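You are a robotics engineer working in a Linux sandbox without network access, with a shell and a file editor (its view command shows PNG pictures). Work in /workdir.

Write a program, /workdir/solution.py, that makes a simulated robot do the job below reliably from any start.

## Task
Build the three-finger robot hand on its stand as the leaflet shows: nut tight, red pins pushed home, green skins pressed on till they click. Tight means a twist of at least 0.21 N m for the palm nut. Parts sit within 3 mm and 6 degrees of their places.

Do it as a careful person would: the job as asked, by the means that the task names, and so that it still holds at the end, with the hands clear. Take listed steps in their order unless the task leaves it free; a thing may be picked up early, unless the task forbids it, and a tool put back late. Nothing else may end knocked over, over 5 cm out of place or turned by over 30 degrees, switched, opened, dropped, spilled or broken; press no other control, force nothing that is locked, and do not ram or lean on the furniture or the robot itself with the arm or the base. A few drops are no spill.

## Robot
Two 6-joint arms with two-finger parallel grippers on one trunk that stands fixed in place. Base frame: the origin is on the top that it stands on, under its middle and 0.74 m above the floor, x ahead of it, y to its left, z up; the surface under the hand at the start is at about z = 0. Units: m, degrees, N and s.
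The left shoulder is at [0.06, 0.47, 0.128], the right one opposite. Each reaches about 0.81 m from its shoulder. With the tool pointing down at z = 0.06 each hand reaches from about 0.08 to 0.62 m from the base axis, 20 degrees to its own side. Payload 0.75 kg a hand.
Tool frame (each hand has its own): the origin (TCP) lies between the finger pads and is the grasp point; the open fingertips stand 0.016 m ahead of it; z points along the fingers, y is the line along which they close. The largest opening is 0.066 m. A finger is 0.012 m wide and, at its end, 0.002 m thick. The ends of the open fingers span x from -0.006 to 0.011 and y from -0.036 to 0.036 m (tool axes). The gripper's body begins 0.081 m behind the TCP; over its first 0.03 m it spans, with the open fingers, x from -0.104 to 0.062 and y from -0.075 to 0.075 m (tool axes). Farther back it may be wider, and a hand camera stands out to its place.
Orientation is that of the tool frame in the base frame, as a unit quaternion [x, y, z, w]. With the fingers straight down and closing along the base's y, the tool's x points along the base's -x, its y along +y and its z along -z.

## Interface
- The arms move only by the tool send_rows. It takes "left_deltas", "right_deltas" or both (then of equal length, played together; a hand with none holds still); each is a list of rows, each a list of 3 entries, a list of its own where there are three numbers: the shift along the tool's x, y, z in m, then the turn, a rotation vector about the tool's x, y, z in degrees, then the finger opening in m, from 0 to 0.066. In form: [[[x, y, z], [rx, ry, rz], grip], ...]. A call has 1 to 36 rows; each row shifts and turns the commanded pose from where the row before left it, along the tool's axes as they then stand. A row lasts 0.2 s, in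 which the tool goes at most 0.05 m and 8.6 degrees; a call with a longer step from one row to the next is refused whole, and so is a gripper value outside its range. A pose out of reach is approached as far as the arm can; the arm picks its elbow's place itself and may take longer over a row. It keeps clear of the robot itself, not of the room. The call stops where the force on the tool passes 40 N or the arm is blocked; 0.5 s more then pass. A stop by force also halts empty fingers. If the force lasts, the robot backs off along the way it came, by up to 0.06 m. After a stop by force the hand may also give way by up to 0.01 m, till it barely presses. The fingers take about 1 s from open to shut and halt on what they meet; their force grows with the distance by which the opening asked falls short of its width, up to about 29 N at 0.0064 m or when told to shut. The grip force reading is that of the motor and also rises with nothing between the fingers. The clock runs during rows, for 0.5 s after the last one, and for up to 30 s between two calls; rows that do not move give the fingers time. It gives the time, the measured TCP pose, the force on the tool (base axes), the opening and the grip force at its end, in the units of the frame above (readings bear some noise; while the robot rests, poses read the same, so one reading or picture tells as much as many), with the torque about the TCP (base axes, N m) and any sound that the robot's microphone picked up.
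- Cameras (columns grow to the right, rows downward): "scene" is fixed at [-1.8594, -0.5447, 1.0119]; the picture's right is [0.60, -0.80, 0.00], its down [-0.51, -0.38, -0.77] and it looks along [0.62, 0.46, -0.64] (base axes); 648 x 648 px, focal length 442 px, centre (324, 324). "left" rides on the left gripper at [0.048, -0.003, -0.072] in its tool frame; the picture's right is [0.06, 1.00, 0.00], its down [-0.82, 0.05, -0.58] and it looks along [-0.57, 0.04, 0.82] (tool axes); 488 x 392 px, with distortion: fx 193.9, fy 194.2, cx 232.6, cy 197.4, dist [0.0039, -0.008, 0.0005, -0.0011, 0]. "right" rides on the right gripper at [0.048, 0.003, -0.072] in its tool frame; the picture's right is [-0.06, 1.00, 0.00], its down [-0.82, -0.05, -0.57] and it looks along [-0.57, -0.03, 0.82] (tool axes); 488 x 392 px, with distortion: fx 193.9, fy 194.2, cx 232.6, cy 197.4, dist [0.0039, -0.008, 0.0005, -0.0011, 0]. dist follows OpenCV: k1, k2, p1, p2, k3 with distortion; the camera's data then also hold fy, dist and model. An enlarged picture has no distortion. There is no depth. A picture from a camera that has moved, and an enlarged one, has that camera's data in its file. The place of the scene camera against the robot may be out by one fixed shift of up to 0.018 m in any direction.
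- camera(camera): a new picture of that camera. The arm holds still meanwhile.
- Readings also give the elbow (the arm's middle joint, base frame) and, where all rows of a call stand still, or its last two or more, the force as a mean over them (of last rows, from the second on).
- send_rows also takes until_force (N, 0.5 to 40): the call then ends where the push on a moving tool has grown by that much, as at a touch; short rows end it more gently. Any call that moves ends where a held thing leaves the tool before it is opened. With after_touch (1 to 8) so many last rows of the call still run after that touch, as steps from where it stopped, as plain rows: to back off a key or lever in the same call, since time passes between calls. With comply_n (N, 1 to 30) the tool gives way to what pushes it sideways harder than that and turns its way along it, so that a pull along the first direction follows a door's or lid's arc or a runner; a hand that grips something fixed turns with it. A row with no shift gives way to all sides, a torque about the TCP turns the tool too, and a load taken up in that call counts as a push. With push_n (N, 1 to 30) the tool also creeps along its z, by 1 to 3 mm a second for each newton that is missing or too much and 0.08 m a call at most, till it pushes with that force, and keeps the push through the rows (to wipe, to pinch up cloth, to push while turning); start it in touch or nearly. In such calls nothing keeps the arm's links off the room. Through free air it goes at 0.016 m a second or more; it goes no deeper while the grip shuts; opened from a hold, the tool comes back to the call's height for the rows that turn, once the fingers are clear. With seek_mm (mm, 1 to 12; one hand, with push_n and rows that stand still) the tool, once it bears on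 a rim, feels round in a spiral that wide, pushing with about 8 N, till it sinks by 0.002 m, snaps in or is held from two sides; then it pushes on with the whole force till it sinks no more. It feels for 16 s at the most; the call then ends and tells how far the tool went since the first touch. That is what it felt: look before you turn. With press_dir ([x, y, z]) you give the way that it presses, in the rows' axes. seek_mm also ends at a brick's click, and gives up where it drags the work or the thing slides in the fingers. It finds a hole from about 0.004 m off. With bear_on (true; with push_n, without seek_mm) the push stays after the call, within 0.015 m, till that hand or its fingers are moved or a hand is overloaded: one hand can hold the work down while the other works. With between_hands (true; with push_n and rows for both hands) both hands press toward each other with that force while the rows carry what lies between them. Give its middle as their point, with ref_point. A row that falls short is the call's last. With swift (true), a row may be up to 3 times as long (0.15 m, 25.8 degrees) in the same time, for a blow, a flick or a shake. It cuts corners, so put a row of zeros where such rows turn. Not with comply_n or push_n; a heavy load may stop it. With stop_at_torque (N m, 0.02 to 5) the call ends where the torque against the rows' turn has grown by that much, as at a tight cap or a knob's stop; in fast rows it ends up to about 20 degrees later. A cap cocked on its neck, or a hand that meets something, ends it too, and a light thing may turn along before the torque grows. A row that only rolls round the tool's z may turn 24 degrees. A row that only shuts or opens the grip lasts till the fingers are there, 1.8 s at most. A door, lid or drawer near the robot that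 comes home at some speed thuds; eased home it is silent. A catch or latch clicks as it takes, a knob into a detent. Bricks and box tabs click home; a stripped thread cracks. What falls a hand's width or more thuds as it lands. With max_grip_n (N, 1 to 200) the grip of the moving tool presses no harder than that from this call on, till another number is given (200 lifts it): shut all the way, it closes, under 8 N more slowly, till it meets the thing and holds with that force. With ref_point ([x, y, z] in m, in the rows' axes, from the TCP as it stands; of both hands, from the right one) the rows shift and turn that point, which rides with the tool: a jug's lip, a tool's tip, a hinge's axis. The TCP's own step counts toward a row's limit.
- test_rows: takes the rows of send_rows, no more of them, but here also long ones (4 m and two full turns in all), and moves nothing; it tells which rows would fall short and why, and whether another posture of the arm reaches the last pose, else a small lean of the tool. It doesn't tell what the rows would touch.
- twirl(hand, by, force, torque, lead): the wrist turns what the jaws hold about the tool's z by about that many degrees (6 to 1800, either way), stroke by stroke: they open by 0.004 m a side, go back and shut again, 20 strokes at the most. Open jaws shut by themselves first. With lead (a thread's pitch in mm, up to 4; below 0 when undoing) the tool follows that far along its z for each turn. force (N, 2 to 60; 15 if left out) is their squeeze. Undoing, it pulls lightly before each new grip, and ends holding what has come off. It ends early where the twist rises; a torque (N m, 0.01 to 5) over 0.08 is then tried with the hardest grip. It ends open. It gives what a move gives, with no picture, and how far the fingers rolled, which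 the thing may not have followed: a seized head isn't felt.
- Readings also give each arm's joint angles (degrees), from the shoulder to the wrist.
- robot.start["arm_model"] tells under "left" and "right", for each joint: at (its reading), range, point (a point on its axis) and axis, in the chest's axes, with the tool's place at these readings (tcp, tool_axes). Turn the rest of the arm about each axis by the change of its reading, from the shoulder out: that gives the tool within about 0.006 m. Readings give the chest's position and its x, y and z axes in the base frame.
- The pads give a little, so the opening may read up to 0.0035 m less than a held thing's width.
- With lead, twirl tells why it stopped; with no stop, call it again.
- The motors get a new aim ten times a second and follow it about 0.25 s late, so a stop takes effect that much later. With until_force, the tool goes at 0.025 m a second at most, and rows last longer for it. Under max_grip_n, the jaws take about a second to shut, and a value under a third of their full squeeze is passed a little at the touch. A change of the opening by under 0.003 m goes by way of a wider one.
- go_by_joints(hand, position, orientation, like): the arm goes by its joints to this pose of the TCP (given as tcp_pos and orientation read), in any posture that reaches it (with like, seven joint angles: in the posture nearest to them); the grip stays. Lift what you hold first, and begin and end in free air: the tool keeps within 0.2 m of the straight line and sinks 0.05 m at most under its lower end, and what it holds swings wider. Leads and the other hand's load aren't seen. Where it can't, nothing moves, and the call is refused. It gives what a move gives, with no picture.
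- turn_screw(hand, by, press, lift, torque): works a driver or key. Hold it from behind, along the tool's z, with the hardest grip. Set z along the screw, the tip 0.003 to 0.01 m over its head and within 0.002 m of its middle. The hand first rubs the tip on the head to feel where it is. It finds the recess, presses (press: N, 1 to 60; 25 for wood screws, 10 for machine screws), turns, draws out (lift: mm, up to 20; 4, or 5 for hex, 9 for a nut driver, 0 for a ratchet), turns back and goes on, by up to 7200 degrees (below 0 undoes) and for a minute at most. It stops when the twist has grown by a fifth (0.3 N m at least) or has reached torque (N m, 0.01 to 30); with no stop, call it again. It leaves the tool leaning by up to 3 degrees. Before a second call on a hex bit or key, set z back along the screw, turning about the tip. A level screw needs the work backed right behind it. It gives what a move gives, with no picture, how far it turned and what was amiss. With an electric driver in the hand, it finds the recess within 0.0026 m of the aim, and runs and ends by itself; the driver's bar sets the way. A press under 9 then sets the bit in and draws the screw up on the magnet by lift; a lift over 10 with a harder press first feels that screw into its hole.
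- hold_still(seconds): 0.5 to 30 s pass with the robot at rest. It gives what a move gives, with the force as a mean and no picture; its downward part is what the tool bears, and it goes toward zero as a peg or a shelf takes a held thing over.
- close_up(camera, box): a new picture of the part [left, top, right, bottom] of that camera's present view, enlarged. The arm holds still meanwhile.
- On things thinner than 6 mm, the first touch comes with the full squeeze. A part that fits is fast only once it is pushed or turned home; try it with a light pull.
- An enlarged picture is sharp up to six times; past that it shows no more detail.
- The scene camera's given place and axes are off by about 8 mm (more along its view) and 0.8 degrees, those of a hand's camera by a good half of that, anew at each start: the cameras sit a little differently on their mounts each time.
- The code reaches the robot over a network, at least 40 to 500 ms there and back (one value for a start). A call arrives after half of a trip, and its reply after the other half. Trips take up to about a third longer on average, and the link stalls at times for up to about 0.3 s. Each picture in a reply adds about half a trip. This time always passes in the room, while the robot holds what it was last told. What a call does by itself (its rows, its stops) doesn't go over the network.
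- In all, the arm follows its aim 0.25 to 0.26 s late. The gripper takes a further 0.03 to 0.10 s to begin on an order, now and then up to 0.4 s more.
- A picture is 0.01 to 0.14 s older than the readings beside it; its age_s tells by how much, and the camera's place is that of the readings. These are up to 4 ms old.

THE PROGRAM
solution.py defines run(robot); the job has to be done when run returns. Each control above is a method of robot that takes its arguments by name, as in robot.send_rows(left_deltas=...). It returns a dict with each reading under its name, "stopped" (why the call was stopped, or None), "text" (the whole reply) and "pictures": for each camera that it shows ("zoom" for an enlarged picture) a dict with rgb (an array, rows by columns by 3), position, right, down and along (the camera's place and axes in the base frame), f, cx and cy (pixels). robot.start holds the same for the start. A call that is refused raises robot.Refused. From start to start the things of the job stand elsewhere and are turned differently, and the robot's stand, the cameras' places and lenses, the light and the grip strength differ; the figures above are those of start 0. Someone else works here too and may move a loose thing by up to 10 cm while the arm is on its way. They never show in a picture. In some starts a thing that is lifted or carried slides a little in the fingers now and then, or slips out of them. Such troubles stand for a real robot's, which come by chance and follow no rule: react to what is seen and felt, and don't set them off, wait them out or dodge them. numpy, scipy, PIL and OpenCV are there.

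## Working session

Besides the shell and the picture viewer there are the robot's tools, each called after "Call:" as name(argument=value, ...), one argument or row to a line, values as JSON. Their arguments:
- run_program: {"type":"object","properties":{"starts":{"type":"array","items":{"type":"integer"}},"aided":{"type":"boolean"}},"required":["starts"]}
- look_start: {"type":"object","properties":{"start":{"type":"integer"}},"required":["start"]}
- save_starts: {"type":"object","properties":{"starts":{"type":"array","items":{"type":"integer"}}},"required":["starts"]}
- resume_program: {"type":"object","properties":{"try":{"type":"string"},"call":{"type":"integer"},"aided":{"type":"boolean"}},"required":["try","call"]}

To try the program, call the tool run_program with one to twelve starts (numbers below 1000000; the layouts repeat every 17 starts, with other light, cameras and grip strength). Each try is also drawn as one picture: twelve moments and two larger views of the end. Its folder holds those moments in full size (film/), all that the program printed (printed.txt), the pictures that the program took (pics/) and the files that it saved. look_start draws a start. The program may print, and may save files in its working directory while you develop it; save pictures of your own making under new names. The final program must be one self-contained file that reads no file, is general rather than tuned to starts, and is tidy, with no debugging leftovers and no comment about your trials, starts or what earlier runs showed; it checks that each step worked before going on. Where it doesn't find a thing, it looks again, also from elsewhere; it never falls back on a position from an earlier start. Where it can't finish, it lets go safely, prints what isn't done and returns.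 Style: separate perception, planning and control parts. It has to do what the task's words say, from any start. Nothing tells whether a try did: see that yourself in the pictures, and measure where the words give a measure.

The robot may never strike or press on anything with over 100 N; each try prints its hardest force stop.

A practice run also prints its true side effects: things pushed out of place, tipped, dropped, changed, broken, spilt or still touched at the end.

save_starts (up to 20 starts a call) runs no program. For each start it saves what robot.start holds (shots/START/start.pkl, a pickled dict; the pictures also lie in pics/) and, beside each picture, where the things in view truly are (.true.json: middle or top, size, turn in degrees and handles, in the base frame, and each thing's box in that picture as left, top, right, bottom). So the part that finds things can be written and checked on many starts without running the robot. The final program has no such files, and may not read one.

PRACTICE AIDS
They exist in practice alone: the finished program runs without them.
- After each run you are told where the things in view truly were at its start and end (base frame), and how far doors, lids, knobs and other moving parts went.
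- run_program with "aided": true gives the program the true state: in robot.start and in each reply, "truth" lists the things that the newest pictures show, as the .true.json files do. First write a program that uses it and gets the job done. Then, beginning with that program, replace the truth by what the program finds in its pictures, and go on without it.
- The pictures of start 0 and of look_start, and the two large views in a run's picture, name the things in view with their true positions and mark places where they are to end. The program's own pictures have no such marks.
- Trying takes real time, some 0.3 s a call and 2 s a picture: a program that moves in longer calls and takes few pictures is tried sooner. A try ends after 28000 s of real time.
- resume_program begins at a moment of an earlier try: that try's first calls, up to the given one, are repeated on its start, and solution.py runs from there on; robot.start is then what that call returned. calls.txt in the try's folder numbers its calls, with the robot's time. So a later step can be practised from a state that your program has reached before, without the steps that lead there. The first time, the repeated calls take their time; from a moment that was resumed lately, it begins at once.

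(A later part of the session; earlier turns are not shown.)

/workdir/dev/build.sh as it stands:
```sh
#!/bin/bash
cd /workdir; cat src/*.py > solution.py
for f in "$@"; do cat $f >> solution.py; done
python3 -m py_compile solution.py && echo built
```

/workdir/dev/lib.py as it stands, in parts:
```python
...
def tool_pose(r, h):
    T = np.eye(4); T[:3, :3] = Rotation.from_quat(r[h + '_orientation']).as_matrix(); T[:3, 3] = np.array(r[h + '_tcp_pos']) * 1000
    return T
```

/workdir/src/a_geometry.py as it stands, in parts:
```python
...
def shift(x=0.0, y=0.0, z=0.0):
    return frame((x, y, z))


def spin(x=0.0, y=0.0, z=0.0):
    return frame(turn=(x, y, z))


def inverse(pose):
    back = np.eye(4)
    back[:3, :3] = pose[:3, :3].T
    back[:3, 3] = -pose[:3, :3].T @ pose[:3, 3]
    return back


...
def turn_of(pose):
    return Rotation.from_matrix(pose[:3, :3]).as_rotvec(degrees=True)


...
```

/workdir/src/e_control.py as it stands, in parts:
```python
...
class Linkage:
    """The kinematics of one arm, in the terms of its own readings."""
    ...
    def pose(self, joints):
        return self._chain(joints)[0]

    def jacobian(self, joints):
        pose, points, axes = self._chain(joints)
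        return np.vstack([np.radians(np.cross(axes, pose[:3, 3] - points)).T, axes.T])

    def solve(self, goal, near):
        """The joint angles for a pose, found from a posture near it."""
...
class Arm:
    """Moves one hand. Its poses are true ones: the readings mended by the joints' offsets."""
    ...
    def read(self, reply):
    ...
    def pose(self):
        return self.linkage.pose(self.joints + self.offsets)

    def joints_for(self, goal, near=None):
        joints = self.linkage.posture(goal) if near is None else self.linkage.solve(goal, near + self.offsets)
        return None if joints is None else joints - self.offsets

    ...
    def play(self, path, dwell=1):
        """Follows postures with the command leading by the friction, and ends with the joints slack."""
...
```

```bash
cd /workdir/dev && cat > /tmp/t1.py <<'E'
import sys; sys.path.insert(0,'/workdir/dev')
from lib import *
rec,model=pickle.load(open('/workdir/runs/006_start0/rec.pkl','rb'))
st={'arm_model':model,'chest axes':np.eye(3),'chest position':[0,-0.0001,0.1278]}
L=Linkage(st,'right')
np.set_printoptions(precision=2, suppress=True, linewidth=250)
for tag,cmd,r,t in rec[:110]:
    q=np.array(r['right_joint angles'])[L.used]
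    T=tool_pose(r,'right'); F=L.pose(q)
    C=np.eye(4); C[:3,3]=cmd[0]*1000; C[:3,:3]=cmd[1]
    qc=L.solve(C,q); qe=L.solve(T,q)
    print(tag, 'q',q,'qc-q',qc-q,'T-F',T[:3,3]-F[:3,3],turn_of(T@inverse(F)), r['right_force'])
E
python3 /tmp/t1.py
```

```text
go q [72.5 11.2 92.7 -0.2 76.8  2.8] qc-q [ 0.01  0.16 -0.46  0.2  -0.35 -0.34] T-F [0.34 0.3  0.2 ] [ 0.11  0.01 -0.06] [-2.9, -9.5, -1.7]
hold q [72.6 11.4 92.5 -0.3 76.7  2.8] qc-q [-0.09 -0.04 -0.26  0.3  -0.25 -0.34] T-F [-0.01 -0.09  0.41] [ 0.01 -0.03 -0.02] [-3.3, -8.5, -1.7]
hold q [72.6 11.4 92.4 -0.3 76.7  2.8] qc-q [-0.09 -0.04 -0.16  0.3  -0.25 -0.34] T-F [-0.05 -0.14  0.11] [-0.08  0.   -0.02] [-2.0, -8.3, -1.2]
hold q [72.6 11.4 92.3 -0.3 76.7  2.8] qc-q [-0.09 -0.04 -0.06  0.3  -0.25 -0.34] T-F [ 0.01 -0.09 -0.2 ] [-0.02  0.   -0.02] [-1.6, -6.5, -0.4]
hold q [72.6 11.4 92.3 -0.3 76.7  2.8] qc-q [-0.09 -0.04 -0.06  0.3  -0.25 -0.34] T-F [ 0.11  0.31 -0.1 ] [-0.02  0.   -0.02] [-0.9, -7.4, -0.2]
hold q [72.6 11.5 92.2 -0.3 76.7  2.8] qc-q [-0.09 -0.14  0.04  0.3  -0.25 -0.34] T-F [-0.24  0.14  0.41] [-0.02  0.   -0.02] [-1.0, -4.5, 0.4]
hold q [72.6 11.6 92.1 -0.3 76.7  2.8] qc-q [-0.09 -0.24  0.14  0.3  -0.25 -0.34] T-F [-0.28  0.17  0.62] [-0.02  0.    0.07] [-1.7, -4.2, 0.5]
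hold q [72.7 11.7 92.  -0.3 76.6  2.8] qc-q [-0.19 -0.34  0.24  0.3  -0.15 -0.34] T-F [ 0.05 -0.15  0.12] [-0.11  0.03 -0.03] [-0.4, -2.9, 0.4]
hold q [72.7 11.8 92.  -0.3 76.6  2.8] qc-q [-0.19 -0.44  0.24  0.3  -0.15 -0.34] T-F [ 0.04 -0.06  0.04] [-0.02  0.   -0.03] [-0.9, -1.5, 0.3]
step0 q [72.7 11.8 92.  -0.3 76.6  2.8] qc-q [-0.33 -0.38  0.16  0.3  -0.13 -0.48] T-F [ 0.14 -0.06  0.04] [-0.02  0.    0.13] [-1.3, -1.1, -0.9]
step0 q [72.5 11.8 92.  -0.3 76.6  2.5] qc-q [-0.26 -0.33  0.08  0.3  -0.1  -0.31] T-F [ 0.08 -0.03  0.04] [-0.02  0.    0.03] [-1.0, -1.9, 1.0]
step0 q [72.5 11.8 92.  -0.3 76.6  2.5] qc-q [-0.39 -0.27 -0.    0.3  -0.08 -0.44] T-F [ 0.18 -0.03  0.04] [-0.02  0.    0.03] [-1.3, -2.0, 0.0]
step0 q [72.4 11.8 92.  -0.3 76.6  2.4] qc-q [-0.43 -0.21 -0.08  0.3  -0.06 -0.47] T-F [ 0.3   0.08 -0.06] [-0.02  0.    0.03] [-3.4, -6.5, -2.5]
step0 q [72.2 11.9 91.9 -0.3 76.6  2.2] qc-q [-0.36 -0.26 -0.06  0.3  -0.03 -0.41] T-F [ 0.19 -0.44  0.45] [-0.02 -0.    0.03] [-1.3, -2.0, 0.3]
step0 q [72.1 11.9 91.9 -0.3 76.6  2.1] qc-q [-0.39 -0.2  -0.14  0.3  -0.01 -0.44] T-F [ 0.31 -0.42  0.35] [-0.02 -0.    0.03] [-1.8, -3.9, 0.0]
step0 q [71.9 11.9 91.9 -0.3 76.6  1.9] qc-q [-0.32 -0.14 -0.22  0.3   0.01 -0.37] T-F [ 0.24 -0.28  0.25] [-0.02 -0.    0.03] [-1.1, -1.7, 0.1]
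step0 q [71.8 11.9 91.9 -0.3 76.6  1.9] qc-q [-0.35 -0.08 -0.31  0.3   0.04 -0.5 ] T-F [ 0.27 -0.15  0.25] [-0.02 -0.   -0.03] [-2.0, -6.1, -0.1]
step0 q [71.8 11.9 91.9 -0.3 76.7  1.9] qc-q [-0.22 -0.14 -0.22  0.3  -0.09 -0.37] T-F [0.37 0.18 0.35] [ 0.08 -0.03 -0.03] [-1.1, -5.4, -1.7]
step0 q [71.8 11.9 91.8 -0.3 76.7  1.9] qc-q [-0.09 -0.2  -0.04  0.3  -0.11 -0.24] T-F [ 0.13 -0.17 -0.06] [-0.02 -0.    0.13] [-1.0, -3.8, -1.6]
step0 q [71.9 11.9 91.8 -0.3 76.7  1.9] qc-q [-0.06 -0.26  0.04  0.3  -0.13 -0.11] T-F [0.31 0.   0.14] [-0.02 -0.    0.03] [1.5, -1.1, -0.2]
step0 q [72.  11.9 91.8 -0.3 76.7  2. ] qc-q [-0.03 -0.31  0.12  0.3  -0.16 -0.07] T-F [0.09 0.08 0.04] [-0.02 -0.    0.03] [1.3, -0.9, -0.1]
step0 q [72.1 11.9 91.8 -0.3 76.7  2.2] qc-q [ 0.01 -0.37  0.2   0.3  -0.18 -0.14] T-F [-0.33 -0.04 -0.06] [-0.02 -0.    0.13] [-0.7, -1.1, -1.0]
step0 q [72.3 11.9 91.8 -0.3 76.7  2.3] qc-q [-0.06 -0.43  0.28  0.3  -0.2  -0.11] T-F [ 0.03 -0.18 -0.16] [-0.02  0.    0.03] [0.5, -0.6, 0.0]
step0 q [72.5 11.9 91.8 -0.3 76.7  2.5] qc-q [-0.13 -0.48  0.36  0.3  -0.23 -0.18] T-F [-0.01  0.08 -0.26] [-0.11 -0.06  0.03] [1.8, 4.7, 3.3]
step0 q [72.5 11.9 91.8 -0.3 76.7  2.6] qc-q [ 0.01 -0.54  0.44  0.3  -0.25 -0.14] T-F [-0.11 -0.02 -0.46] [-0.11 -0.06  0.13] [1.4, 3.8, 1.6]
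step0 q [72.6 11.9 91.9 -0.3 76.7  2.7] qc-q [ 0.04 -0.59  0.41  0.3  -0.27 -0.11] T-F [-0.18  0.32  0.25] [-0.08  0.    0.13] [0.6, 0.6, 0.6]
step0 q [72.8 11.9 91.9 -0.3 76.7  2.9] qc-q [-0.03 -0.65  0.49  0.3  -0.29 -0.17] T-F [-0.22 -0.01  0.05] [-0.08  0.    0.13] [1.5, 3.6, 2.0]
step0 q [72.9 11.9 91.9 -0.3 76.7  2.9] qc-q [ 0.01 -0.7   0.57  0.3  -0.31 -0.04] T-F [ 0.06 -0.33 -0.25] [-0.08  0.    0.03] [2.6, 5.3, 3.2]
step0 q [72.9 11.9 92.  -0.3 76.7  2.9] qc-q [ 0.14 -0.76  0.54  0.3  -0.34  0.09] T-F [0.3  0.03 0.15] [ 0.01 -0.03  0.03] [2.4, 4.6, 2.5]
step0 q [73.1 11.9 92.  -0.3 76.7  3.2] qc-q [ 0.08 -0.81  0.62  0.3  -0.36 -0.07] T-F [ 0.17 -0.09 -0.15] [-0.08 -0.09 -0.03] [1.9, 4.1, 0.7]
step0 q [73.1 11.9 92.2 -0.3 76.7  3.2] qc-q [ 0.21 -0.86  0.49  0.3  -0.38  0.06] T-F [0.15 0.32 0.26] [ 0.04 -0.05 -0.03] [2.3, 6.2, 3.1]
step0 q [73.3 11.9 92.2 -0.3 76.7  3.4] qc-q [ 0.15 -0.92  0.56  0.3  -0.4  -0.  ] T-F [0.11 0.1  0.06] [ 0.04 -0.05 -0.03] [2.2, 6.2, 2.8]
step0 q [73.5 11.9 92.2 -0.4 76.6  3.6] qc-q [ 0.08 -0.97  0.64  0.4  -0.32 -0.07] T-F [-0.15 -0.15 -0.04] [-0.03  0.08  0.1 ] [1.7, 4.0, 1.4]
step0 q [73.5 11.9 92.3 -0.4 76.6  3.6] qc-q [-0.05 -0.92  0.46  0.4  -0.3  -0.2 ] T-F [-0.11  0.11  0.37] [-0.09  0.07  0.01] [1.2, 6.4, 2.6]
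step0 q [73.5 11.9 92.3 -0.4 76.6  3.6] qc-q [-0.19 -0.86  0.39  0.4  -0.28 -0.34] T-F [-0.21  0.01  0.27] [-0.09  0.07  0.01] [0.2, 3.8, 0.9]
step0 q [73.4 11.9 92.3 -0.4 76.6  3.6] qc-q [-0.22 -0.81  0.32  0.4  -0.26 -0.47] T-F [-0.6   0.01  0.27] [-0.09  0.07  0.04] [1.8, 6.5, 2.2]
step0 q [73.3 11.9 92.4 -0.4 76.6  3.4] qc-q [-0.26 -0.76  0.14  0.4  -0.24 -0.41] T-F [-0.24  0.08  0.57] [ 0.01  0.04 -0.06] [0.7, 3.2, 0.2]
step0 q [73.1 11.9 92.4 -0.4 76.6  3.3] qc-q [-0.19 -0.7   0.07  0.4  -0.21 -0.44] T-F [-0.8  -0.11  0.37] [0.01 0.04 0.04] [0.1, 3.7, -0.2]
step0 q [73.  11.9 92.4 -0.4 76.6  3.1] qc-q [-0.23 -0.65 -0.01  0.4  -0.19 -0.37] T-F [-0.28  0.    0.57] [ 0.01  0.04 -0.06] [-1.4, -1.0, -1.6]
step0 q [72.9 11.9 92.4 -0.4 76.6  3. ] qc-q [-0.26 -0.59 -0.09  0.4  -0.17 -0.41] T-F [-0.16  0.11  0.67] [ 0.01  0.04 -0.06] [-1.0, -2.1, -0.7]
step0 q [72.8 11.9 92.4 -0.4 76.6  2.9] qc-q [-0.29 -0.54 -0.16  0.4  -0.15 -0.44] T-F [-0.24  0.23  0.67] [ 0.01  0.03 -0.06] [-1.1, -1.0, 0.1]
step1 q [72.7 11.9 92.3 -0.4 76.6  2.8] qc-q [-0.15 -0.36 -0.31  0.4  -0.08 -0.3 ] T-F [-0.56 -0.02  0.27] [-0.09  0.06 -0.06] [-2.3, -6.4, -2.4]
step1 q [72.7 11.9 92.3 -0.4 76.6  2.8] qc-q [-0.11 -0.19 -0.56  0.4  -0.   -0.26] T-F [0.04 0.28 0.67] [-0.02 -0.03 -0.06] [-3.6, -8.4, -2.3]
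step1 q [72.7 11.9 91.9 -0.4 76.7  2.8] qc-q [-0.07 -0.01 -0.41  0.4  -0.03 -0.22] T-F [-0.03  0.    0.34] [ 0.01  0.   -0.05] [-3.3, -10.9, -2.7]
step1 q [72.7 11.9 91.6 -0.4 76.8  2.8] qc-q [-0.03  0.17 -0.36  0.4  -0.06 -0.17] T-F [-0.34 -0.12 -0.08] [-0.02  0.03 -0.05] [-3.7, -10.8, -3.1]
step1 q [72.7 11.9 91.6 -0.4 76.8  2.8] qc-q [ 0.02  0.34 -0.61  0.4   0.01 -0.13] T-F [-0.54  0.28  0.12] [ 0.05 -0.06  0.11] [-2.3, -8.1, -1.3]
step1 q [72.7 12.  91.4 -0.4 76.8  2.8] qc-q [ 0.06  0.42 -0.66  0.4   0.09 -0.09] T-F [-0.63 -0.14 -0.18] [-0.05 -0.03  0.11] [-2.8, -10.4, -3.0]
step1 q [72.8 12.3 91.  -0.4 76.9  2.9] qc-q [-0.    0.3  -0.51  0.4   0.06 -0.15] T-F [-0.31 -0.07  0.05] [-0.05 -0.03  0.11] [-3.8, -10.8, -3.5]
step1 q [72.8 12.5 90.8 -0.4 77.   2.9] qc-q [ 0.04  0.27 -0.56  0.4   0.04 -0.11] T-F [-0.2   0.33  0.38] [ 0.04 -0.06  0.11] [-2.2, -10.2, -2.8]
step1 q [72.8 12.5 90.7 -0.4 77.   2.9] qc-q [-0.    0.1  -0.21  0.4  -0.04 -0.15] T-F [-0.34  0.18 -0.03] [0.04 0.04 0.01] [-1.8, -7.9, -1.6]
step1 q [72.8 12.5 90.7 -0.4 77.   2.9] qc-q [-0.04 -0.08  0.04  0.4  -0.11 -0.19] T-F [-0.34  0.28  0.07] [0.04 0.04 0.01] [-1.1, -2.9, 0.5]
step1 q [72.8 12.5 90.7 -0.4 77.   2.9] qc-q [-0.08 -0.26  0.29  0.4  -0.19 -0.23] T-F [-0.34  0.28 -0.03] [0.04 0.04 0.01] [-0.1, 0.5, 0.8]
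step1 q [72.8 12.5 90.7 -0.4 77.   2.9] qc-q [-0.13 -0.43  0.54  0.4  -0.26 -0.27] T-F [-0.34  0.18 -0.13] [-0.12  0.06  0.01] [0.4, 3.8, 2.8]
step1 q [72.8 12.5 90.9 -0.4 77.   2.9] qc-q [-0.17 -0.61  0.59  0.4  -0.33 -0.32] T-F [-0.26  0.08  0.08] [-0.08  0.03  0.11] [1.5, 6.9, 3.2]
step1 q [72.8 12.5 91.  -0.4 77.   2.9] qc-q [-0.21 -0.79  0.74  0.4  -0.4  -0.36] T-F [-0.12  0.33  0.29] [0.01 0.   0.11] [0.8, 5.8, 2.0]
step1 q [72.8 12.5 91.4 -0.4 77.   2.9] qc-q [-0.25 -0.96  0.59  0.4  -0.48 -0.4 ] T-F [-0.16  0.33  0.11] [0.01 0.04 0.11] [1.6, 8.3, 3.2]
step1 q [72.6 12.5 91.5 -0.4 77.   2.7] qc-q [-0.09 -1.14  0.74  0.4  -0.55 -0.24] T-F [-0.39  0.42  0.11] [0.1  0.   0.11] [2.1, 7.9, 2.7]
step1 q [72.6 12.5 91.7 -0.4 76.9  2.7] qc-q [-0.13 -1.31  0.78  0.4  -0.52 -0.28] T-F [-0.51  0.09  0.12] [-0.12  0.03  0.1 ] [2.4, 8.5, 2.3]
step1 q [72.6 12.5 92.  -0.4 76.8  2.7] qc-q [-0.18 -1.49  0.73  0.4  -0.49 -0.33] T-F [-0.48 -0.37  0.23] [ 0.01  0.06 -0.06] [1.9, 9.4, 2.4]
step1 q [72.6 12.4 92.3 -0.4 76.8  2.7] qc-q [-0.22 -1.57  0.67  0.4  -0.56 -0.37] T-F [-0.35  0.41 -0.09] [ 0.04  0.03 -0.06] [2.1, 9.3, 1.1]
step1 q [72.5 12.4 92.7 -0.4 76.6  2.6] qc-q [-0.16 -1.74  0.52  0.4  -0.43 -0.31] T-F [-0.46  0.3   0.22] [0.   0.09 0.1 ] [3.4, 12.1, 2.4]
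step1 q [72.5 12.4 92.8 -0.4 76.6  2.6] qc-q [-0.21 -1.92  0.66  0.4  -0.49 -0.35] T-F [-0.31  0.47  0.61] [0.1  0.06 0.1 ] [3.0, 11.1, 0.9]
step1 q [72.5 12.4 92.8 -0.4 76.6  2.5] qc-q [-0.25 -2.09  0.9   0.4  -0.56 -0.3 ] T-F [-0.21  0.07  0.51] [ 0.1   0.06 -0.  ] [3.5, 11.8, 1.0]
step1 q [72.4 12.2 93.2 -0.4 76.5  2.5] qc-q [-0.19 -2.06  0.74  0.4  -0.53 -0.34] T-F [-0.3   0.21  0.58] [0.03 0.06 0.1 ] [3.6, 11.8, 1.3]
step1 q [72.4 12.  93.5 -0.4 76.4  2.5] qc-q [-0.24 -2.04  0.68  0.4  -0.5  -0.38] T-F [-0.26  0.38  0.37] [0.03 0.06 0.1 ] [3.7, 10.3, 0.7]
step1 q [72.4 12.  93.5 -0.4 76.4  2.4] qc-q [-0.19 -1.86  0.44  0.4  -0.43 -0.24] T-F [-0.06  0.08  0.47] [ 0.03  0.05 -0.  ] [2.8, 9.7, 0.2]
step1 q [72.4 11.9 93.5 -0.4 76.4  2.4] qc-q [-0.15 -1.59  0.2   0.4  -0.36 -0.2 ] T-F [-0.06  0.08 -0.14] [-0.06  0.08 -0.  ] [1.8, 4.9, -2.5]
step1 q [72.4 11.9 93.5 -0.4 76.4  2.4] qc-q [-0.11 -1.42 -0.04  0.4  -0.29 -0.15] T-F [0.04 0.08 0.06] [-0.06  0.08 -0.  ] [1.5, 6.0, -0.4]
step1 q [72.4 11.9 93.5 -0.4 76.4  2.4] qc-q [-0.06 -1.24 -0.28  0.4  -0.23 -0.11] T-F [ 0.04 -0.02  0.06] [ 0.1   0.05 -0.1 ] [-0.9, -0.2, -2.9]
step1 q [72.4 11.9 93.5 -0.4 76.4  2.4] qc-q [-0.02 -1.07 -0.53  0.4  -0.16 -0.07] T-F [0.04 0.18 0.36] [ 0.1   0.05 -0.1 ] [-0.3, -2.8, -3.6]
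step1 q [72.4 11.9 93.2 -0.4 76.4  2.4] qc-q [ 0.02 -0.89 -0.47  0.4  -0.09 -0.03] T-F [0.2  0.49 0.58] [ 0.2 -0.  -0. ] [-1.3, -5.7, -4.0]
step1 q [72.5 11.9 93.  -0.4 76.4  2.5] qc-q [-0.03 -0.71 -0.52  0.4  -0.02 -0.08] T-F [0.18 0.35 0.58] [0.16 0.03 0.  ] [-2.1, -6.6, -4.7]
step1 q [72.5 11.9 92.9 -0.4 76.4  2.5] qc-q [ 0.01 -0.54 -0.66  0.4   0.05 -0.04] T-F [0.04 0.19 0.48] [0.07 0.06 0.  ] [-1.4, -5.8, -3.9]
step2 q [72.5 11.9 92.7 -0.4 76.6  2.6] qc-q [ 0.01 -0.58 -0.6   0.4   0.03 -0.14] T-F [-0.15  0.24  0.67] [0.07 0.06 0.1 ] [-1.1, -6.6, -5.4]
step2 q [72.5 11.9 92.4 -0.4 76.8  2.5] qc-q [ 0.01 -0.63 -0.43  0.4   0.01 -0.04] T-F [-0.47  0.33  0.56] [ 0.04 -0.   -0.09] [-1.3, -6.9, -3.5]
step2 q [72.5 11.9 92.3 -0.4 76.8  2.6] qc-q [ 0.01 -0.67 -0.47  0.4   0.19 -0.14] T-F [-0.61  0.08  0.35] [0.04 0.09 0.01] [-1.0, -4.4, -4.0]
step2 q [72.5 11.9 92.3 -0.4 77.   2.6] qc-q [ 0.01 -0.71 -0.61  0.4   0.17 -0.14] T-F [-0.5   0.34  0.64] [0.07 0.06 0.1 ] [-0.9, -5.1, -4.1]
step2 q [72.6 11.9 92.2 -0.4 77.2  2.6] qc-q [-0.09 -0.76 -0.64  0.4   0.15 -0.14] T-F [ 0.04 -0.06  0.53] [0.01 0.06 0.01] [-1.0, -5.9, -4.5]
step2 q [72.6 11.8 91.8 -0.4 77.6  2.6] qc-q [-0.09 -0.7  -0.38  0.4  -0.07 -0.14] T-F [ 0.09  0.18 -0.12] [0.07 0.06 0.01] [-1.2, -5.4, -4.6]
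step2 q [72.6 11.8 91.7 -0.4 77.7  2.6] qc-q [-0.09 -0.74 -0.42  0.4   0.01 -0.14] T-F [-0.05 -0.34 -0.33] [-0.09  0.09  0.01] [-1.7, -5.1, -4.5]
step2 q [72.6 11.8 91.7 -0.4 77.8  2.6] qc-q [-0.09 -0.78 -0.56  0.4   0.08 -0.14] T-F [ 0.26  0.19 -0.23] [ 0.    0.06 -0.08] [-0.3, -3.4, -3.7]
step2 q [72.6 11.8 91.6 -0.4 77.8  2.6] qc-q [-0.09 -0.74 -0.32  0.4  -0.09 -0.14] T-F [ 0.12 -0.06 -0.44] [-0.09  0.09 -0.08] [-0.2, -2.9, -2.5]
step2 q [72.6 11.8 91.6 -0.4 77.8  2.6] qc-q [-0.09 -0.7  -0.18  0.4  -0.27 -0.14] T-F [ 0.12  0.14 -0.24] [-0.09  0.09 -0.08] [-0.5, -1.5, -2.3]
step2 q [72.6 11.8 91.6 -0.4 77.8  2.6] qc-q [-0.09 -0.66 -0.04  0.4  -0.45 -0.14] T-F [-0.08  0.14  0.16] [ 0.07  0.06 -0.08] [-0.2, -3.2, -1.5]
step2 q [72.6 11.8 91.6 -0.4 77.7  2.6] qc-q [-0.09 -0.61  0.09  0.4  -0.53 -0.14] T-F [-0.09  0.11  0.37] [0.04 0.   0.01] [-1.0, -3.4, -1.2]
step2 q [72.6 11.8 91.5 -0.4 77.4  2.6] qc-q [-0.09 -0.57  0.33  0.4  -0.41 -0.14] T-F [-0.04 -0.03 -0.22] [ 0.04 -0.03  0.01] [0.9, 1.4, 1.5]
step2 q [72.6 11.8 91.6 -0.4 77.1  2.6] qc-q [-0.09 -0.53  0.37  0.4  -0.29 -0.14] T-F [-0.11  0.02  0.3 ] [-0.05  0.09  0.01] [1.9, 3.2, 3.0]
step2 q [72.6 11.8 91.6 -0.4 77.1  2.6] qc-q [-0.09 -0.48  0.5   0.4  -0.47 -0.14] T-F [-0.11  0.02  0.1 ] [-0.05  0.09  0.01] [1.1, 3.4, 2.0]
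step2 q [72.6 11.8 91.8 -0.4 76.9  2.6] qc-q [-0.09 -0.44  0.44  0.4  -0.45 -0.14] T-F [-0.24  0.15 -0.18] [-0.05  0.09  0.01] [2.4, 5.2, 3.8]
step2 q [72.6 11.8 92.1 -0.4 76.6  2.6] qc-q [-0.09 -0.39  0.27  0.4  -0.33 -0.14] T-F [-0.12 -0.1   0.24] [-0.05  0.09  0.  ] [2.0, 5.3, 2.8]
step2 q [72.6 11.8 92.1 -0.4 76.6  2.6] qc-q [-0.09 -0.35  0.4   0.4  -0.5  -0.14] T-F [-0.22 -0.3   0.04] [-0.05  0.09  0.  ] [0.7, 2.2, 1.7]
step2 q [72.6 11.8 92.2 -0.4 76.4  2.6] qc-q [-0.09 -0.3   0.43  0.4  -0.48 -0.14] T-F [-0.09 -0.01  0.35] [-0.08  0.03  0.  ] [1.1, 3.1, 2.7]
step2 q [72.6 11.8 92.3 -0.4 76.2  2.6] qc-q [-0.09 -0.26  0.47  0.4  -0.46 -0.14] T-F [-0.15 -0.02  0.16] [-0.02  0.03  0.  ] [1.6, 4.5, 3.1]
step2 q [72.6 11.8 92.4 -0.4 76.   2.6] qc-q [-0.09 -0.21  0.5   0.4  -0.44 -0.14] T-F [-0.12  0.47  0.17] [ 0.04  0.03 -0.09] [0.3, 2.7, 4.2]
step2 q [72.6 11.8 92.5 -0.4 75.8  2.6] qc-q [-0.09 -0.16  0.53  0.4  -0.42 -0.14] T-F [-0.28  0.06 -0.22] [-0.05  0.06 -0.09] [1.7, 3.7, 3.6]
step2 q [72.6 11.8 92.6 -0.4 75.5  2.6] qc-q [-0.09 -0.11  0.56  0.4  -0.29 -0.14] T-F [-0.35  0.12 -0.11] [-0.08  0.09 -0.  ] [1.1, 3.3, 4.3]
step2 q [72.6 11.9 92.7 -0.4 75.4  2.6] qc-q [-0.09 -0.16  0.59  0.4  -0.37 -0.14] T-F [-0.21  0.13  0.41] [ 0.01  0.06 -0.  ] [0.9, 4.0, 4.4]
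step2 q [72.6 11.9 92.8 -0.4 75.4  2.6] qc-q [-0.09 -0.21  0.36  0.4  -0.19 -0.14] T-F [-0.07  0.39  0.62] [ 0.11  0.03 -0.  ] [0.2, 2.8, 2.6]
step2 q [72.6 11.9 92.8 -0.4 75.4  2.6] qc-q [-0.09 -0.26  0.23  0.4  -0.02 -0.14] T-F [-0.17  0.29  0.42] [ 0.11  0.03 -0.  ] [-0.3, 0.6, 0.1]
step2 q [72.6 11.9 92.8 -0.4 75.5  2.6] qc-q [-0.09 -0.31  0.1   0.4   0.06 -0.14] T-F [-0.37  0.02  0.32] [-0.12  0.06 -0.  ] [-0.3, -3.5, -0.7]
step2 q [72.6 11.9 92.8 -0.4 75.7  2.6] qc-q [-0.09 -0.36 -0.03  0.4   0.04 -0.14] T-F [-0.36  0.19  0.31] [ 0.08  0.   -0.  ] [-1.5, -4.9, -1.5]
step2 q [72.6 11.9 92.8 -0.4 75.9  2.6] qc-q [-0.09 -0.4  -0.17  0.4   0.02 -0.14] T-F [-0.15  0.35  0.31] [ 0.11 -0.03  0.  ] [-0.7, -3.9, -2.5]
step2 q [72.6 11.9 92.7 -0.4 76.1  2.6] qc-q [-0.09 -0.45 -0.2   0.4  -0.   -0.14] T-F [-0.09 -0.44 -0.  ] [-0.02  0.06  0.  ] [-2.3, -6.4, -3.5]
step2 q [72.6 11.9 92.7 -0.4 76.3  2.6] qc-q [-0.09 -0.49 -0.33  0.4  -0.03 -0.14] T-F [-0.08 -0.17  0.19] [-0.06  0.12 -0.09] [-1.6, -6.3, -4.1]
step2 q [72.6 11.9 92.6 -0.4 76.3  2.6] qc-q [-0.09 -0.54 -0.36  0.4   0.15 -0.14] T-F [-0.22 -0.43 -0.01] [-0.09  0.06 -0.09] [-1.8, -6.1, -3.8]
yaw q [72.6 11.9 92.6 -0.4 76.4  2.6] qc-q [-0.09 -0.54 -0.36  0.4   0.05 -0.44] T-F [-0.52  0.1   0.28] [ 0.01  0.03 -0.09] [-1.1, -3.8, -3.3]
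yaw q [72.6 11.9 92.5 -0.2 76.4  2.2] qc-q [-0.09 -0.54 -0.26  0.2   0.05 -0.34] T-F [-0.42 -0.36  0.08] [-0.05 -0.06  0.06] [-2.5, -4.7, -3.6]
yaw q [72.6 11.9 92.5 -0.2 76.4  2.2] qc-q [-0.09 -0.54 -0.26  0.2   0.05 -0.64] T-F [-0.32 -0.16  0.28] [-0.05 -0.06  0.06] [-1.4, -4.4, -3.4]
yaw q [72.6 11.9 92.3 -0.3 76.7  1.8] qc-q [-0.09 -0.54 -0.06  0.3  -0.25 -0.54] T-F [-0.31 -0.07  0.16] [-0.09  0.02  0.05] [-0.9, -1.6, 0.0]
yaw q [72.6 11.9 92.3 -0.4 76.6  1.5] qc-q [-0.09 -0.54 -0.06  0.4  -0.15 -0.54] T-F [-0.44 -0.1   0.17] [-0.09  0.05  0.05] [-1.8, -5.1, -2.2]
```

```bash
cd /workdir/dev && cat > /tmp/t2.py <<'E'
import sys; sys.path.insert(0,'/workdir/dev')
from lib import *
rec,model=pickle.load(open('/workdir/runs/006_start0/rec.pkl','rb'))
st={'arm_model':model,'chest axes':np.eye(3),'chest position':[0,-0.0001,0.1278]}
L=Linkage(st,'right')
np.set_printoptions(precision=2, suppress=True, linewidth=250)
D=[];TAU=[];QC=[];tags=[]
for tag,cmd,r,t in rec:
    q=np.array(r['right_joint angles'])[L.used]
    T=tool_pose(r,'right')
    C=np.eye(4); C[:3,3]=cmd[0]*1000; C[:3,:3]=cmd[1]
    qc=L.solve(C,q); qe=L.solve(T,q)
    J=L.jacobian(q); J[:3]*=np.degrees(1)/1000
    tau=J.T@np.r_[r['right_force'],r['right_torque']]
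    D.append(qc-(q+qe)/2);TAU.append(tau);QC.append(qc);tags.append(tag)
D=np.array(D);TAU=np.array(TAU);QC=np.array(QC);tags=np.array(tags)
R=[]
for j in range(6):
    A=np.c_[D[:,j],np.ones(len(D))]
    c=np.linalg.lstsq(A,TAU[:,j],rcond=None)[0]
    res=TAU[:,j]-A@c
    R.append(res/c[0])
    print(j,'k Nm/deg %.3f'%c[0],'centre %.2f'%(-c[1]/c[0]),'res Nm %.3f'%res.std(),'deg %.3f'%(res.std()/abs(c[0])),'tau range',TAU[:,j].min().round(2),TAU[:,j].max().round(2))
R=np.array(R).T
print(np.corrcoef(R.T))
for t,r,tau,qc in list(zip(tags,R,TAU,QC))[:12]+list(zip(tags,R,TAU,QC))[105:160]: print(t,r,tau,qc)
E
python3 /tmp/t2.py
```

```text
0 k Nm/deg -0.798 centre -0.14 res Nm 0.230 deg 0.289 tau range -0.82 0.57
1 k Nm/deg 0.100 centre -2.51 res Nm 0.807 deg 8.081 tau range -1.64 2.48
2 k Nm/deg -4.979 centre 0.11 res Nm 1.076 deg 0.216 tau range -3.94 3.88
3 k Nm/deg -0.208 centre 0.37 res Nm 0.121 deg 0.584 tau range -0.4 0.26
4 k Nm/deg 3.573 centre -0.24 res Nm 1.070 deg 0.299 tau range -2.52 2.26
5 k Nm/deg -0.068 centre -0.21 res Nm 0.025 deg 0.365 tau range -0.09 0.07
[[ 1.    0.11 -0.01  0.72  0.09 -0.04]
 [ 0.11  1.   -0.04  0.01  0.22 -0.05]
 [-0.01 -0.04  1.    0.02 -0.76 -0.05]
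 [ 0.72  0.01  0.02  1.    0.01  0.19]
 [ 0.09  0.22 -0.76  0.01  1.    0.07]
 [-0.04 -0.05 -0.05  0.19  0.07  1.  ]]
go [-0.17  5.9  -0.14  0.57  0.7   0.72] [-0.    0.86  3.47 -0.08  2.26 -0.04] [72.51 11.36 92.24 -0.   76.45  2.46]
hold [-0.34  5.14 -0.26 -0.68  0.58  0.17] [ 0.24  0.76  3.13  0.15  1.98 -0.  ] [72.51 11.36 92.24 -0.   76.45  2.46]
hold [ 0.3   3.13 -0.31  0.29  0.58 -0.27] [-0.27  0.56  2.82 -0.05  1.86  0.03] [72.51 11.36 92.24 -0.   76.45  2.46]
hold [ 0.21 -0.15 -0.22  0.28  0.41 -0.29] [-0.21  0.23  2.07 -0.04  1.48  0.03] [72.51 11.36 92.24 -0.   76.45  2.46]
hold [ 0.74 -0.63 -0.31  1.02  0.48 -0.87] [-0.63  0.18  2.23 -0.2   1.65  0.07] [72.51 11.36 92.24 -0.   76.45  2.46]
hold [ 0.22 -3.14 -0.22  0.2   0.35 -0.41] [-0.2  -0.08  1.27 -0.03  1.06  0.04] [72.51 11.36 92.24 -0.   76.45  2.46]
hold [-0.18 -4.01 -0.31 -0.57  0.35 -0.16] [ 0.12 -0.17  1.16  0.13  0.98  0.02] [72.51 11.36 92.24 -0.   76.45  2.46]
hold [ 0.28 -3.32 -0.32  0.3   0.17  0.3 ] [-0.19 -0.12  0.74 -0.05  0.66 -0.01] [72.51 11.36 92.24 -0.   76.45  2.46]
hold [-0.13 -2.94 -0.21 -0.52  0.03 -0.29] [ 0.14 -0.09  0.43  0.12  0.39  0.03] [72.51 11.36 92.24 -0.   76.45  2.46]
step0 [-0.26  1.13 -0.18 -1.02 -0.03 -0.25] [0.34 0.32 0.62 0.23 0.26 0.03] [72.37 11.42 92.16 -0.   76.47  2.32]
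step0 [-0.05 -6.81 -0.02 -0.47 -0.02 -0.36] [ 0.12 -0.46  0.25  0.11  0.39  0.03] [72.24 11.47 92.08 -0.   76.5   2.19]
step0 [-0.04 -2.74 -0.02 -0.47 -0.03 -0.39] [ 0.22 -0.05  0.6   0.11  0.43  0.04] [72.11 11.53 92.   -0.   76.52  2.06]
yaw [ 0.02  8.75  0.11 -0.02 -0.12  0.43] [-0.03  1.07  1.79  0.    0.53 -0.01] [72.51 11.36 92.24 -0.   76.45  2.16]
yaw [-0.51 10.16 -0.03 -0.53 -0.06  0.13] [0.4  1.22 2.25 0.14 0.82 0.  ] [72.51 11.36 92.24 -0.   76.45  1.86]
yaw [-0.03  9.75 -0.04  0.33 -0.06  0.58] [ 0.01  1.17  2.06 -0.04  0.73 -0.01] [72.51 11.36 92.24 -0.   76.45  1.56]
yaw [-0.2  -0.02  0.01 -0.45  0.23  0.06] [0.13 0.19 0.7  0.11 0.57 0.02] [72.51 11.36 92.24 -0.   76.45  1.26]
yaw [-0.08  4.49 -0.23 -0.56  0.21 -0.12] [0.04 0.64 1.9  0.11 0.86 0.03] [72.51 11.36 92.24 -0.   76.45  0.96]
yaw [-0.29  3.79 -0.06 -0.01  0.08  0.74] [ 0.21  0.58  1.05  0.02  0.44 -0.04] [72.51 11.36 92.24 -0.   76.45  0.66]
yaw [-0.26  2.12 -0.06 -0.19  0.01 -0.41] [0.2  0.41 0.92 0.05 0.43 0.02] [72.51 11.36 92.24 -0.   76.45  0.96]
yaw [ 0.07  6.07 -0.36  0.01  0.39 -0.05] [-0.08  0.8   1.97  0.01  0.83  0.  ] [72.51 11.36 92.24 -0.   76.45  1.26]
yaw [-0.26  4.85 -0.3  -0.63  0.31 -0.15] [ 0.17  0.68  1.9   0.15  0.81 -0.01] [72.51 11.36 92.24 -0.   76.45  1.56]
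yaw [-0.38 -0.56 -0.02  0.12  0.21  0.85] [ 0.27  0.14  0.22  0.01  0.23 -0.09] [72.51 11.36 92.24 -0.   76.45  1.86]
yaw [-0.46  0.45  0.01 -0.13  0.16 -0.04] [ 0.33  0.24 -0.01  0.06  0.02 -0.05] [72.51 11.36 92.24 -0.   76.45  2.16]
yaw [ 0.23  4.41 -0.27  0.33  0.29  0.02] [-0.22  0.64  1.63 -0.05  0.7  -0.01] [72.51 11.36 92.24 -0.   76.45  2.46]
yaw [-0.32  2.17 -0.28 -0.69  0.29 -0.12] [ 0.23  0.41  1.45  0.16  0.66 -0.02] [72.51 11.36 92.24 -0.   76.45  2.76]
yaw [-0.19 -6.17  0.07  0.28  0.15 -0.21] [ 0.1  -0.42 -0.39 -0.01  0.12 -0.03] [72.51 11.36 92.24 -0.   76.45  3.06]
yaw [-0.15  5.5  -0.36 -0.25  0.31  0.31] [ 0.09  0.75  1.71  0.08  0.69 -0.02] [72.51 11.36 92.24 -0.   76.45  3.36]
yaw [ 0.27  4.12 -0.33  0.47  0.3  -0.23] [-0.25  0.61  1.46 -0.07  0.6   0.  ] [72.51 11.36 92.24 -0.   76.45  3.66]
yaw [ 0.56 -2.52 -0.    1.05  0.06  0.28] [-0.47 -0.05  0.   -0.21 -0.04 -0.03] [72.51 11.36 92.24 -0.   76.45  3.96]
yaw [-0.2  -8.59  0.23  0.14 -0.07  0.11] [ 0.12 -0.67 -1.52 -0.01 -0.56 -0.03] [72.51 11.36 92.24 -0.   76.45  4.26]
yaw [-0.22 -8.17  0.2  -0.55 -0.21 -0.39] [ 0.13 -0.62 -1.41  0.13 -0.62  0.03] [72.51 11.36 92.24 -0.   76.45  3.96]
yaw [ 0.5   0.77 -0.13  0.52 -0.05 -0.3 ] [-0.42  0.27  0.44 -0.12  0.04  0.03] [72.51 11.36 92.24 -0.   76.45  3.66]
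yaw [-0.03  1.61 -0.08 -0.43 -0.12  0.01] [-0.01  0.36  0.16  0.08 -0.18  0.03] [72.51 11.36 92.24 -0.   76.45  3.36]
yaw [ 0.16  2.75 -0.21 -0.06  0.01  0.59] [-0.15  0.47  0.61 -0.01  0.09  0.  ] [72.51 11.36 92.24 -0.   76.45  3.06]
yaw [ 0.03 -5.35  0.28  0.2  -0.33 -0.74] [-0.07 -0.34 -1.4  -0.02 -0.64  0.04] [72.51 11.36 92.24 -0.   76.45  2.76]
yaw [-0.25 -9.39  0.21  0.14 -0.17  0.44] [ 0.16 -0.74 -1.31 -0.01 -0.39 -0.02] [72.51 11.36 92.24 -0.   76.45  2.46]
rand [-0.05  5.07  0.01  0.32  0.08 -0.13] [ 0.    0.8   3.54 -0.07  1.97  0.01] [71.17 13.95 91.39  1.01 79.21 -2.41]
rhold [-0.73  1.8   0.12 -1.02 -0.06 -0.35] [0.51 0.48 2.62 0.22 1.55 0.02] [71.17 13.95 91.39  1.01 79.21 -2.41]
rand [ 0.07  1.79  0.24 -0.37 -0.42  0.03] [ 0.06  0.24 -3.16  0.05 -2.25 -0.02] [70.72 11.03 92.55  3.59 73.92  3.73]
rhold [ 0.14 -1.08  0.37  0.05 -0.6  -0.01] [-0.05 -0.04 -3.1  -0.02 -2.03 -0.02] [70.72 11.03 92.55  3.59 73.92  3.73]
rand [-0.01 14.59 -0.08 -0.43  0.11 -0.15] [0.2  1.59 2.15 0.12 0.52 0.03] [69.53 11.48 90.81  1.82 81.22 -1.18]
rhold [-0.15 11.49 -0.17 -0.67  0.24 -0.18] [0.29 1.28 1.76 0.17 0.44 0.03] [69.53 11.48 90.81  1.82 81.22 -1.18]
rand [  0.04 -15.22  -0.13   0.64   0.13   0.33] [-0.16 -1.23 -1.31 -0.08 -0.12 -0.03] [73.03 13.42 92.17  0.4  77.74  1.7 ]
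rhold [ -0.55 -11.03  -0.13  -0.61   0.13   0.06] [ 0.31 -0.82 -0.7   0.19  0.08 -0.01] [73.03 13.42 92.17  0.4  77.74  1.7 ]
rand [ 0.01  0.6   0.04 -0.27 -0.16  0.24] [ 0.06  0.1  -2.99  0.02 -2.01 -0.02] [70.56  8.32 93.59  2.8  75.04 -1.34]
rhold [ 0.06  2.94  0.   -0.26 -0.13 -0.16] [ 0.01  0.34 -2.7   0.03 -1.93  0.01] [70.56  8.32 93.59  2.8  75.04 -1.34]
rand [  0.4  -19.    -0.4    0.72   0.42  -0.09] [-0.39 -1.64 -1.51 -0.15 -0.07 -0.02] [71.25 10.6  95.48  0.78 72.35  2.49]
rhold [ -0.07 -17.16  -0.47  -0.19   0.39   0.  ] [ 0.07 -1.46 -1.    0.03  0.22 -0.02] [71.25 10.6  95.48  0.78 72.35  2.49]
rand [-0.08  5.34 -0.05 -0.09  0.14 -0.33] [-0.15  0.82  3.7   0.02  2.12  0.01] [72.93 13.74 86.33  0.23 81.24  4.27]
rhold [-0.21  4.08 -0.09  0.01  0.39  0.22] [ 0.05  0.69  3.28 -0.02  1.89 -0.02] [72.93 13.74 86.33  0.23 81.24  4.27]
rand [-0.39 -0.08 -0.22 -1.01 -0.03 -0.51] [ 0.41  0.03 -3.49  0.23 -2.31  0.05] [72.47  8.53 96.88 -1.17 71.    1.78]
rhold [-0.39 -0.63 -0.   -1.07 -0.16 -0.57] [ 0.39 -0.01 -3.3   0.25 -2.15  0.05] [72.47  8.53 96.88 -1.17 71.    1.78]
rand [ 0.18  6.31 -0.08  0.89  0.2  -0.22] [-0.29  0.91  3.56 -0.23  1.98 -0.01] [73.42 13.95 86.94  2.4  81.95  6.51]
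rhold [ 0.02  5.25 -0.23  0.79  0.26 -0.64] [-0.14  0.8   3.34 -0.19  1.82  0.02] [73.42 13.95 86.94  2.4  81.95  6.51]
rand [ 0.16 -1.51  0.23  0.46 -0.16  0.14] [-0.08 -0.09 -3.35 -0.09 -2.11 -0.03] [73.47  7.54 97.83 -1.56 71.84  7.46]
rhold [ 0.12 -3.99  0.37  0.01 -0.21 -0.59] [-0.04 -0.32 -3.25 -0.01 -1.95  0.02] [73.47  7.54 97.83 -1.56 71.84  7.46]
rand [-0.44 -4.66  0.24 -0.86 -0.06 -0.19] [ 0.42 -0.18  0.88  0.17  0.85  0.02] [73.18  9.54 97.21 -1.41 72.2   2.17]
rhold [ 0.05 -5.71  0.26  0.12 -0.08  0.66] [ 0.03 -0.29  0.79 -0.03  0.81 -0.03] [73.18  9.54 97.21 -1.41 72.2   2.17]
rand [ 0.32  8.    0.11  0.28  0.1  -0.24] [-0.28  1.09  3.77 -0.13  2.07  0.05] [74.21 15.59 87.01  0.03 80.76  0.74]
rhold [ 1.06  3.97 -0.02  1.56  0.16 -0.09] [-0.82  0.67  3.37 -0.4   1.97  0.04] [74.21 15.59 87.01  0.03 80.76  0.74]
rand [ 0.26 -6.92 -0.09 -0.19 -0.03  0.05] [ 0.01 -0.55 -1.78 -0.03 -0.89  0.01] [72.96 14.26 88.11  0.72 78.56 -1.2 ]
rhold [-0.42 -5.63 -0.1  -1.44 -0.08 -0.25] [ 0.5  -0.42 -1.64  0.23 -0.82  0.03] [72.96 14.26 88.11  0.72 78.56 -1.2 ]
rand [-0.06 -1.14  0.34 -0.99 -0.72 -0.68] [ 0.18 -0.07 -3.54  0.23 -2.37  0.06] [70.57 11.68 90.27  0.21 78.2  -1.81]
rhold [-0.14 -2.34  0.42 -0.61 -0.7  -0.49] [ 0.19 -0.18 -3.44  0.15 -2.29  0.04] [70.57 11.68 90.27  0.21 78.2  -1.81]
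rand [ 0.16 -1.19  0.16  0.92 -0.25 -0.38] [-0.24 -0.08 -3.7  -0.12 -2.44 -0.01] [74.07  9.51 93.69 -2.04 72.66  2.73]
rhold [-0.04 -0.26  0.24  0.6  -0.28  0.53] [-0.01  0.03 -3.27 -0.07 -2.19 -0.06] [74.07  9.51 93.69 -2.04 72.66  2.73]
rand [ 0.14  5.01 -0.2   0.63  0.19  0.1 ] [ 0.04  0.78  3.75 -0.17  2.11  0.  ] [69.25 14.44 90.84  4.86 73.61 -5.79]
```

```bash
cd /workdir && cat > dev/exp.py <<'E'

import pickle
np.set_printoptions(precision=2, suppress=True, linewidth=200)
def log(*a):
    with open("log.txt", "a") as f: print(*a, file=f)
def run(robot):
    side = "right"
    arm = Arm(robot, side)
    T = shift(180, -60, 120) @ spin(z=70) @ spin(y=180)
    q = arm.joints_for(T); q0 = arm.joints
    arm.play([q0 + (q - q0) * (1 - np.cos(s * np.pi)) / 2 for s in np.linspace(0, 1, 25)[1:]])
    Z = [[0, 0, 0], [0, 0, 0], 0.066]
    def show(tag, r):
        arm.read(r)
        log(tag, r["clock"], np.array(r["right_tcp_pos"]) * 1000, np.array(r["right_joint angles"])[arm.linkage.used], r["right_force"], r.get("right_mean force"), r["right_torque"])
    def rows(tag, rs):
        show(tag, robot.send_rows(right_deltas=rs))
    show("hold", robot.hold_still(seconds=5))
    for i in range(10): rows("zero", [Z] * 3)
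    for i in range(10): rows("tiny6", [[[0, 0, 0], [0, 0, 0.01 * (-1) ** i], 0.066]] + [Z] * 3)
    for i in range(10): rows("small6", [[[0, 0, 0], [0, 0, 0.3 * (-1) ** i], 0.066]] + [Z] * 3)
    for i in range(10): rows("big6", [[[0, 0, 0], [0, 0, 3 * (-1) ** i], 0.066]] + [Z] * 3)
    for i in range(10): rows("tinyz", [[[0, 0, 0.00002 * (-1) ** i], [0, 0, 0], 0.066]] + [Z] * 3)
    for i in range(3): rows("long6", [[[0, 0, 0], [0, 0, 0.3 * (-1) ** k], 0.066] for k in range(20)] + [Z] * 3)
    for i in range(16): rows("updown%d" % (i % 2), [[[0, 0, -0.005 * (-1) ** i], [0, 0, 0], 0.066]] * 2 + [Z] * 3)
    for i in range(30): rows("creepx", [[[0.0001, 0, 0], [0, 0, 0], 0.066]] + [Z] * 2)
    log(robot.send_rows(right_deltas=[Z] * 3)["text"])
E
dev/build.sh dev/exp.py
```

```text
built
```

Call:
run_program(
  starts=[5],
  aided=true,
)

```text
start 5: the program ran to its end; ended at 163 s after 102 calls; force stops 0; side effects: none; picture: runs/011_start5/film.png
truly, at the start (base frame, m): palm stand middle [0.192, -0.032, 0.042], turned -74.0 degrees; palm cover middle [0.147, 0.237, 0.019], turned -103.0 degrees; knuckle middle [0.056, 0.286, 0.028], turned -103.0 degrees; finger link middle [0.204, -0.201, 0.042], turned -88.0 degrees; hinge pin middle [0.147, -0.203, 0.014], turned -88.0 degrees; knuckle middle [0.041, 0.222, 0.028], turned -103.0 degrees; finger link middle [0.206, -0.263, 0.042], turned -88.0 degrees; hinge pin middle [0.149, -0.265, 0.014], turned -88.0 degrees; knuckle middle [0.027, 0.158, 0.028], turned -103.0 degrees; finger link middle [0.208, -0.325, 0.042], turned -88.0 degrees; hinge pin middle [0.151, -0.327, 0.014], turned -88.0 degrees; palm nut middle [0.141, 0.13, 0.014], turned -103.0 degrees; backdrop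 cloth middle [0.324, 0.408, 0.02], its own corners [[0.223, 0.483, 0.005], [0.269, 0.387, 0.001], [0.374, 0.317, 0.001], [0.364, 0.528, 0.001]], 28% lying open; finger kit board middle [0.126, -0.266, 0.015], turned -88.0 degrees; knuckle kit board middle [0.102, 0.209, 0.008], turned -103.0 degrees; robot hand leaflet middle [0.455, -0.1, 0.133], turned -73.0 degrees
truly, at the end (base frame, m): palm stand middle [0.192, -0.032, 0.042], turned -74.0 degrees; palm cover middle [0.147, 0.237, 0.019], turned -103.0 degrees; knuckle middle [0.056, 0.286, 0.028], turned -103.0 degrees; finger link middle [0.204, -0.201, 0.042], turned -88.0 degrees; knuckle middle [0.041, 0.222, 0.028], turned -103.0 degrees; finger link middle [0.206, -0.263, 0.042], turned -88.0 degrees; knuckle middle [0.027, 0.158, 0.028], turned -103.0 degrees; finger link middle [0.208, -0.325, 0.042], turned -88.0 degrees; palm nut middle [0.141, 0.13, 0.014], turned -103.0 degrees; backdrop cloth middle [0.324, 0.408, 0.02], its own corners [[0.223, 0.483, 0.005], [0.269, 0.387, 0.001], [0.374, 0.317, 0.001], [0.364, 0.528, 0.001]], 28% lying open; finger kit board middle [0.126, -0.266, 0.015], turned -88.0 degrees; robot hand leaflet middle [0.455, -0.1, 0.133], turned -73.0 degrees; knuckle kit board middle [0.102, 0.209, 0.008], turned -103.0 degrees; rig base disc middle [0.33, -0.025, -0.287], turned -90.0 degrees
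```

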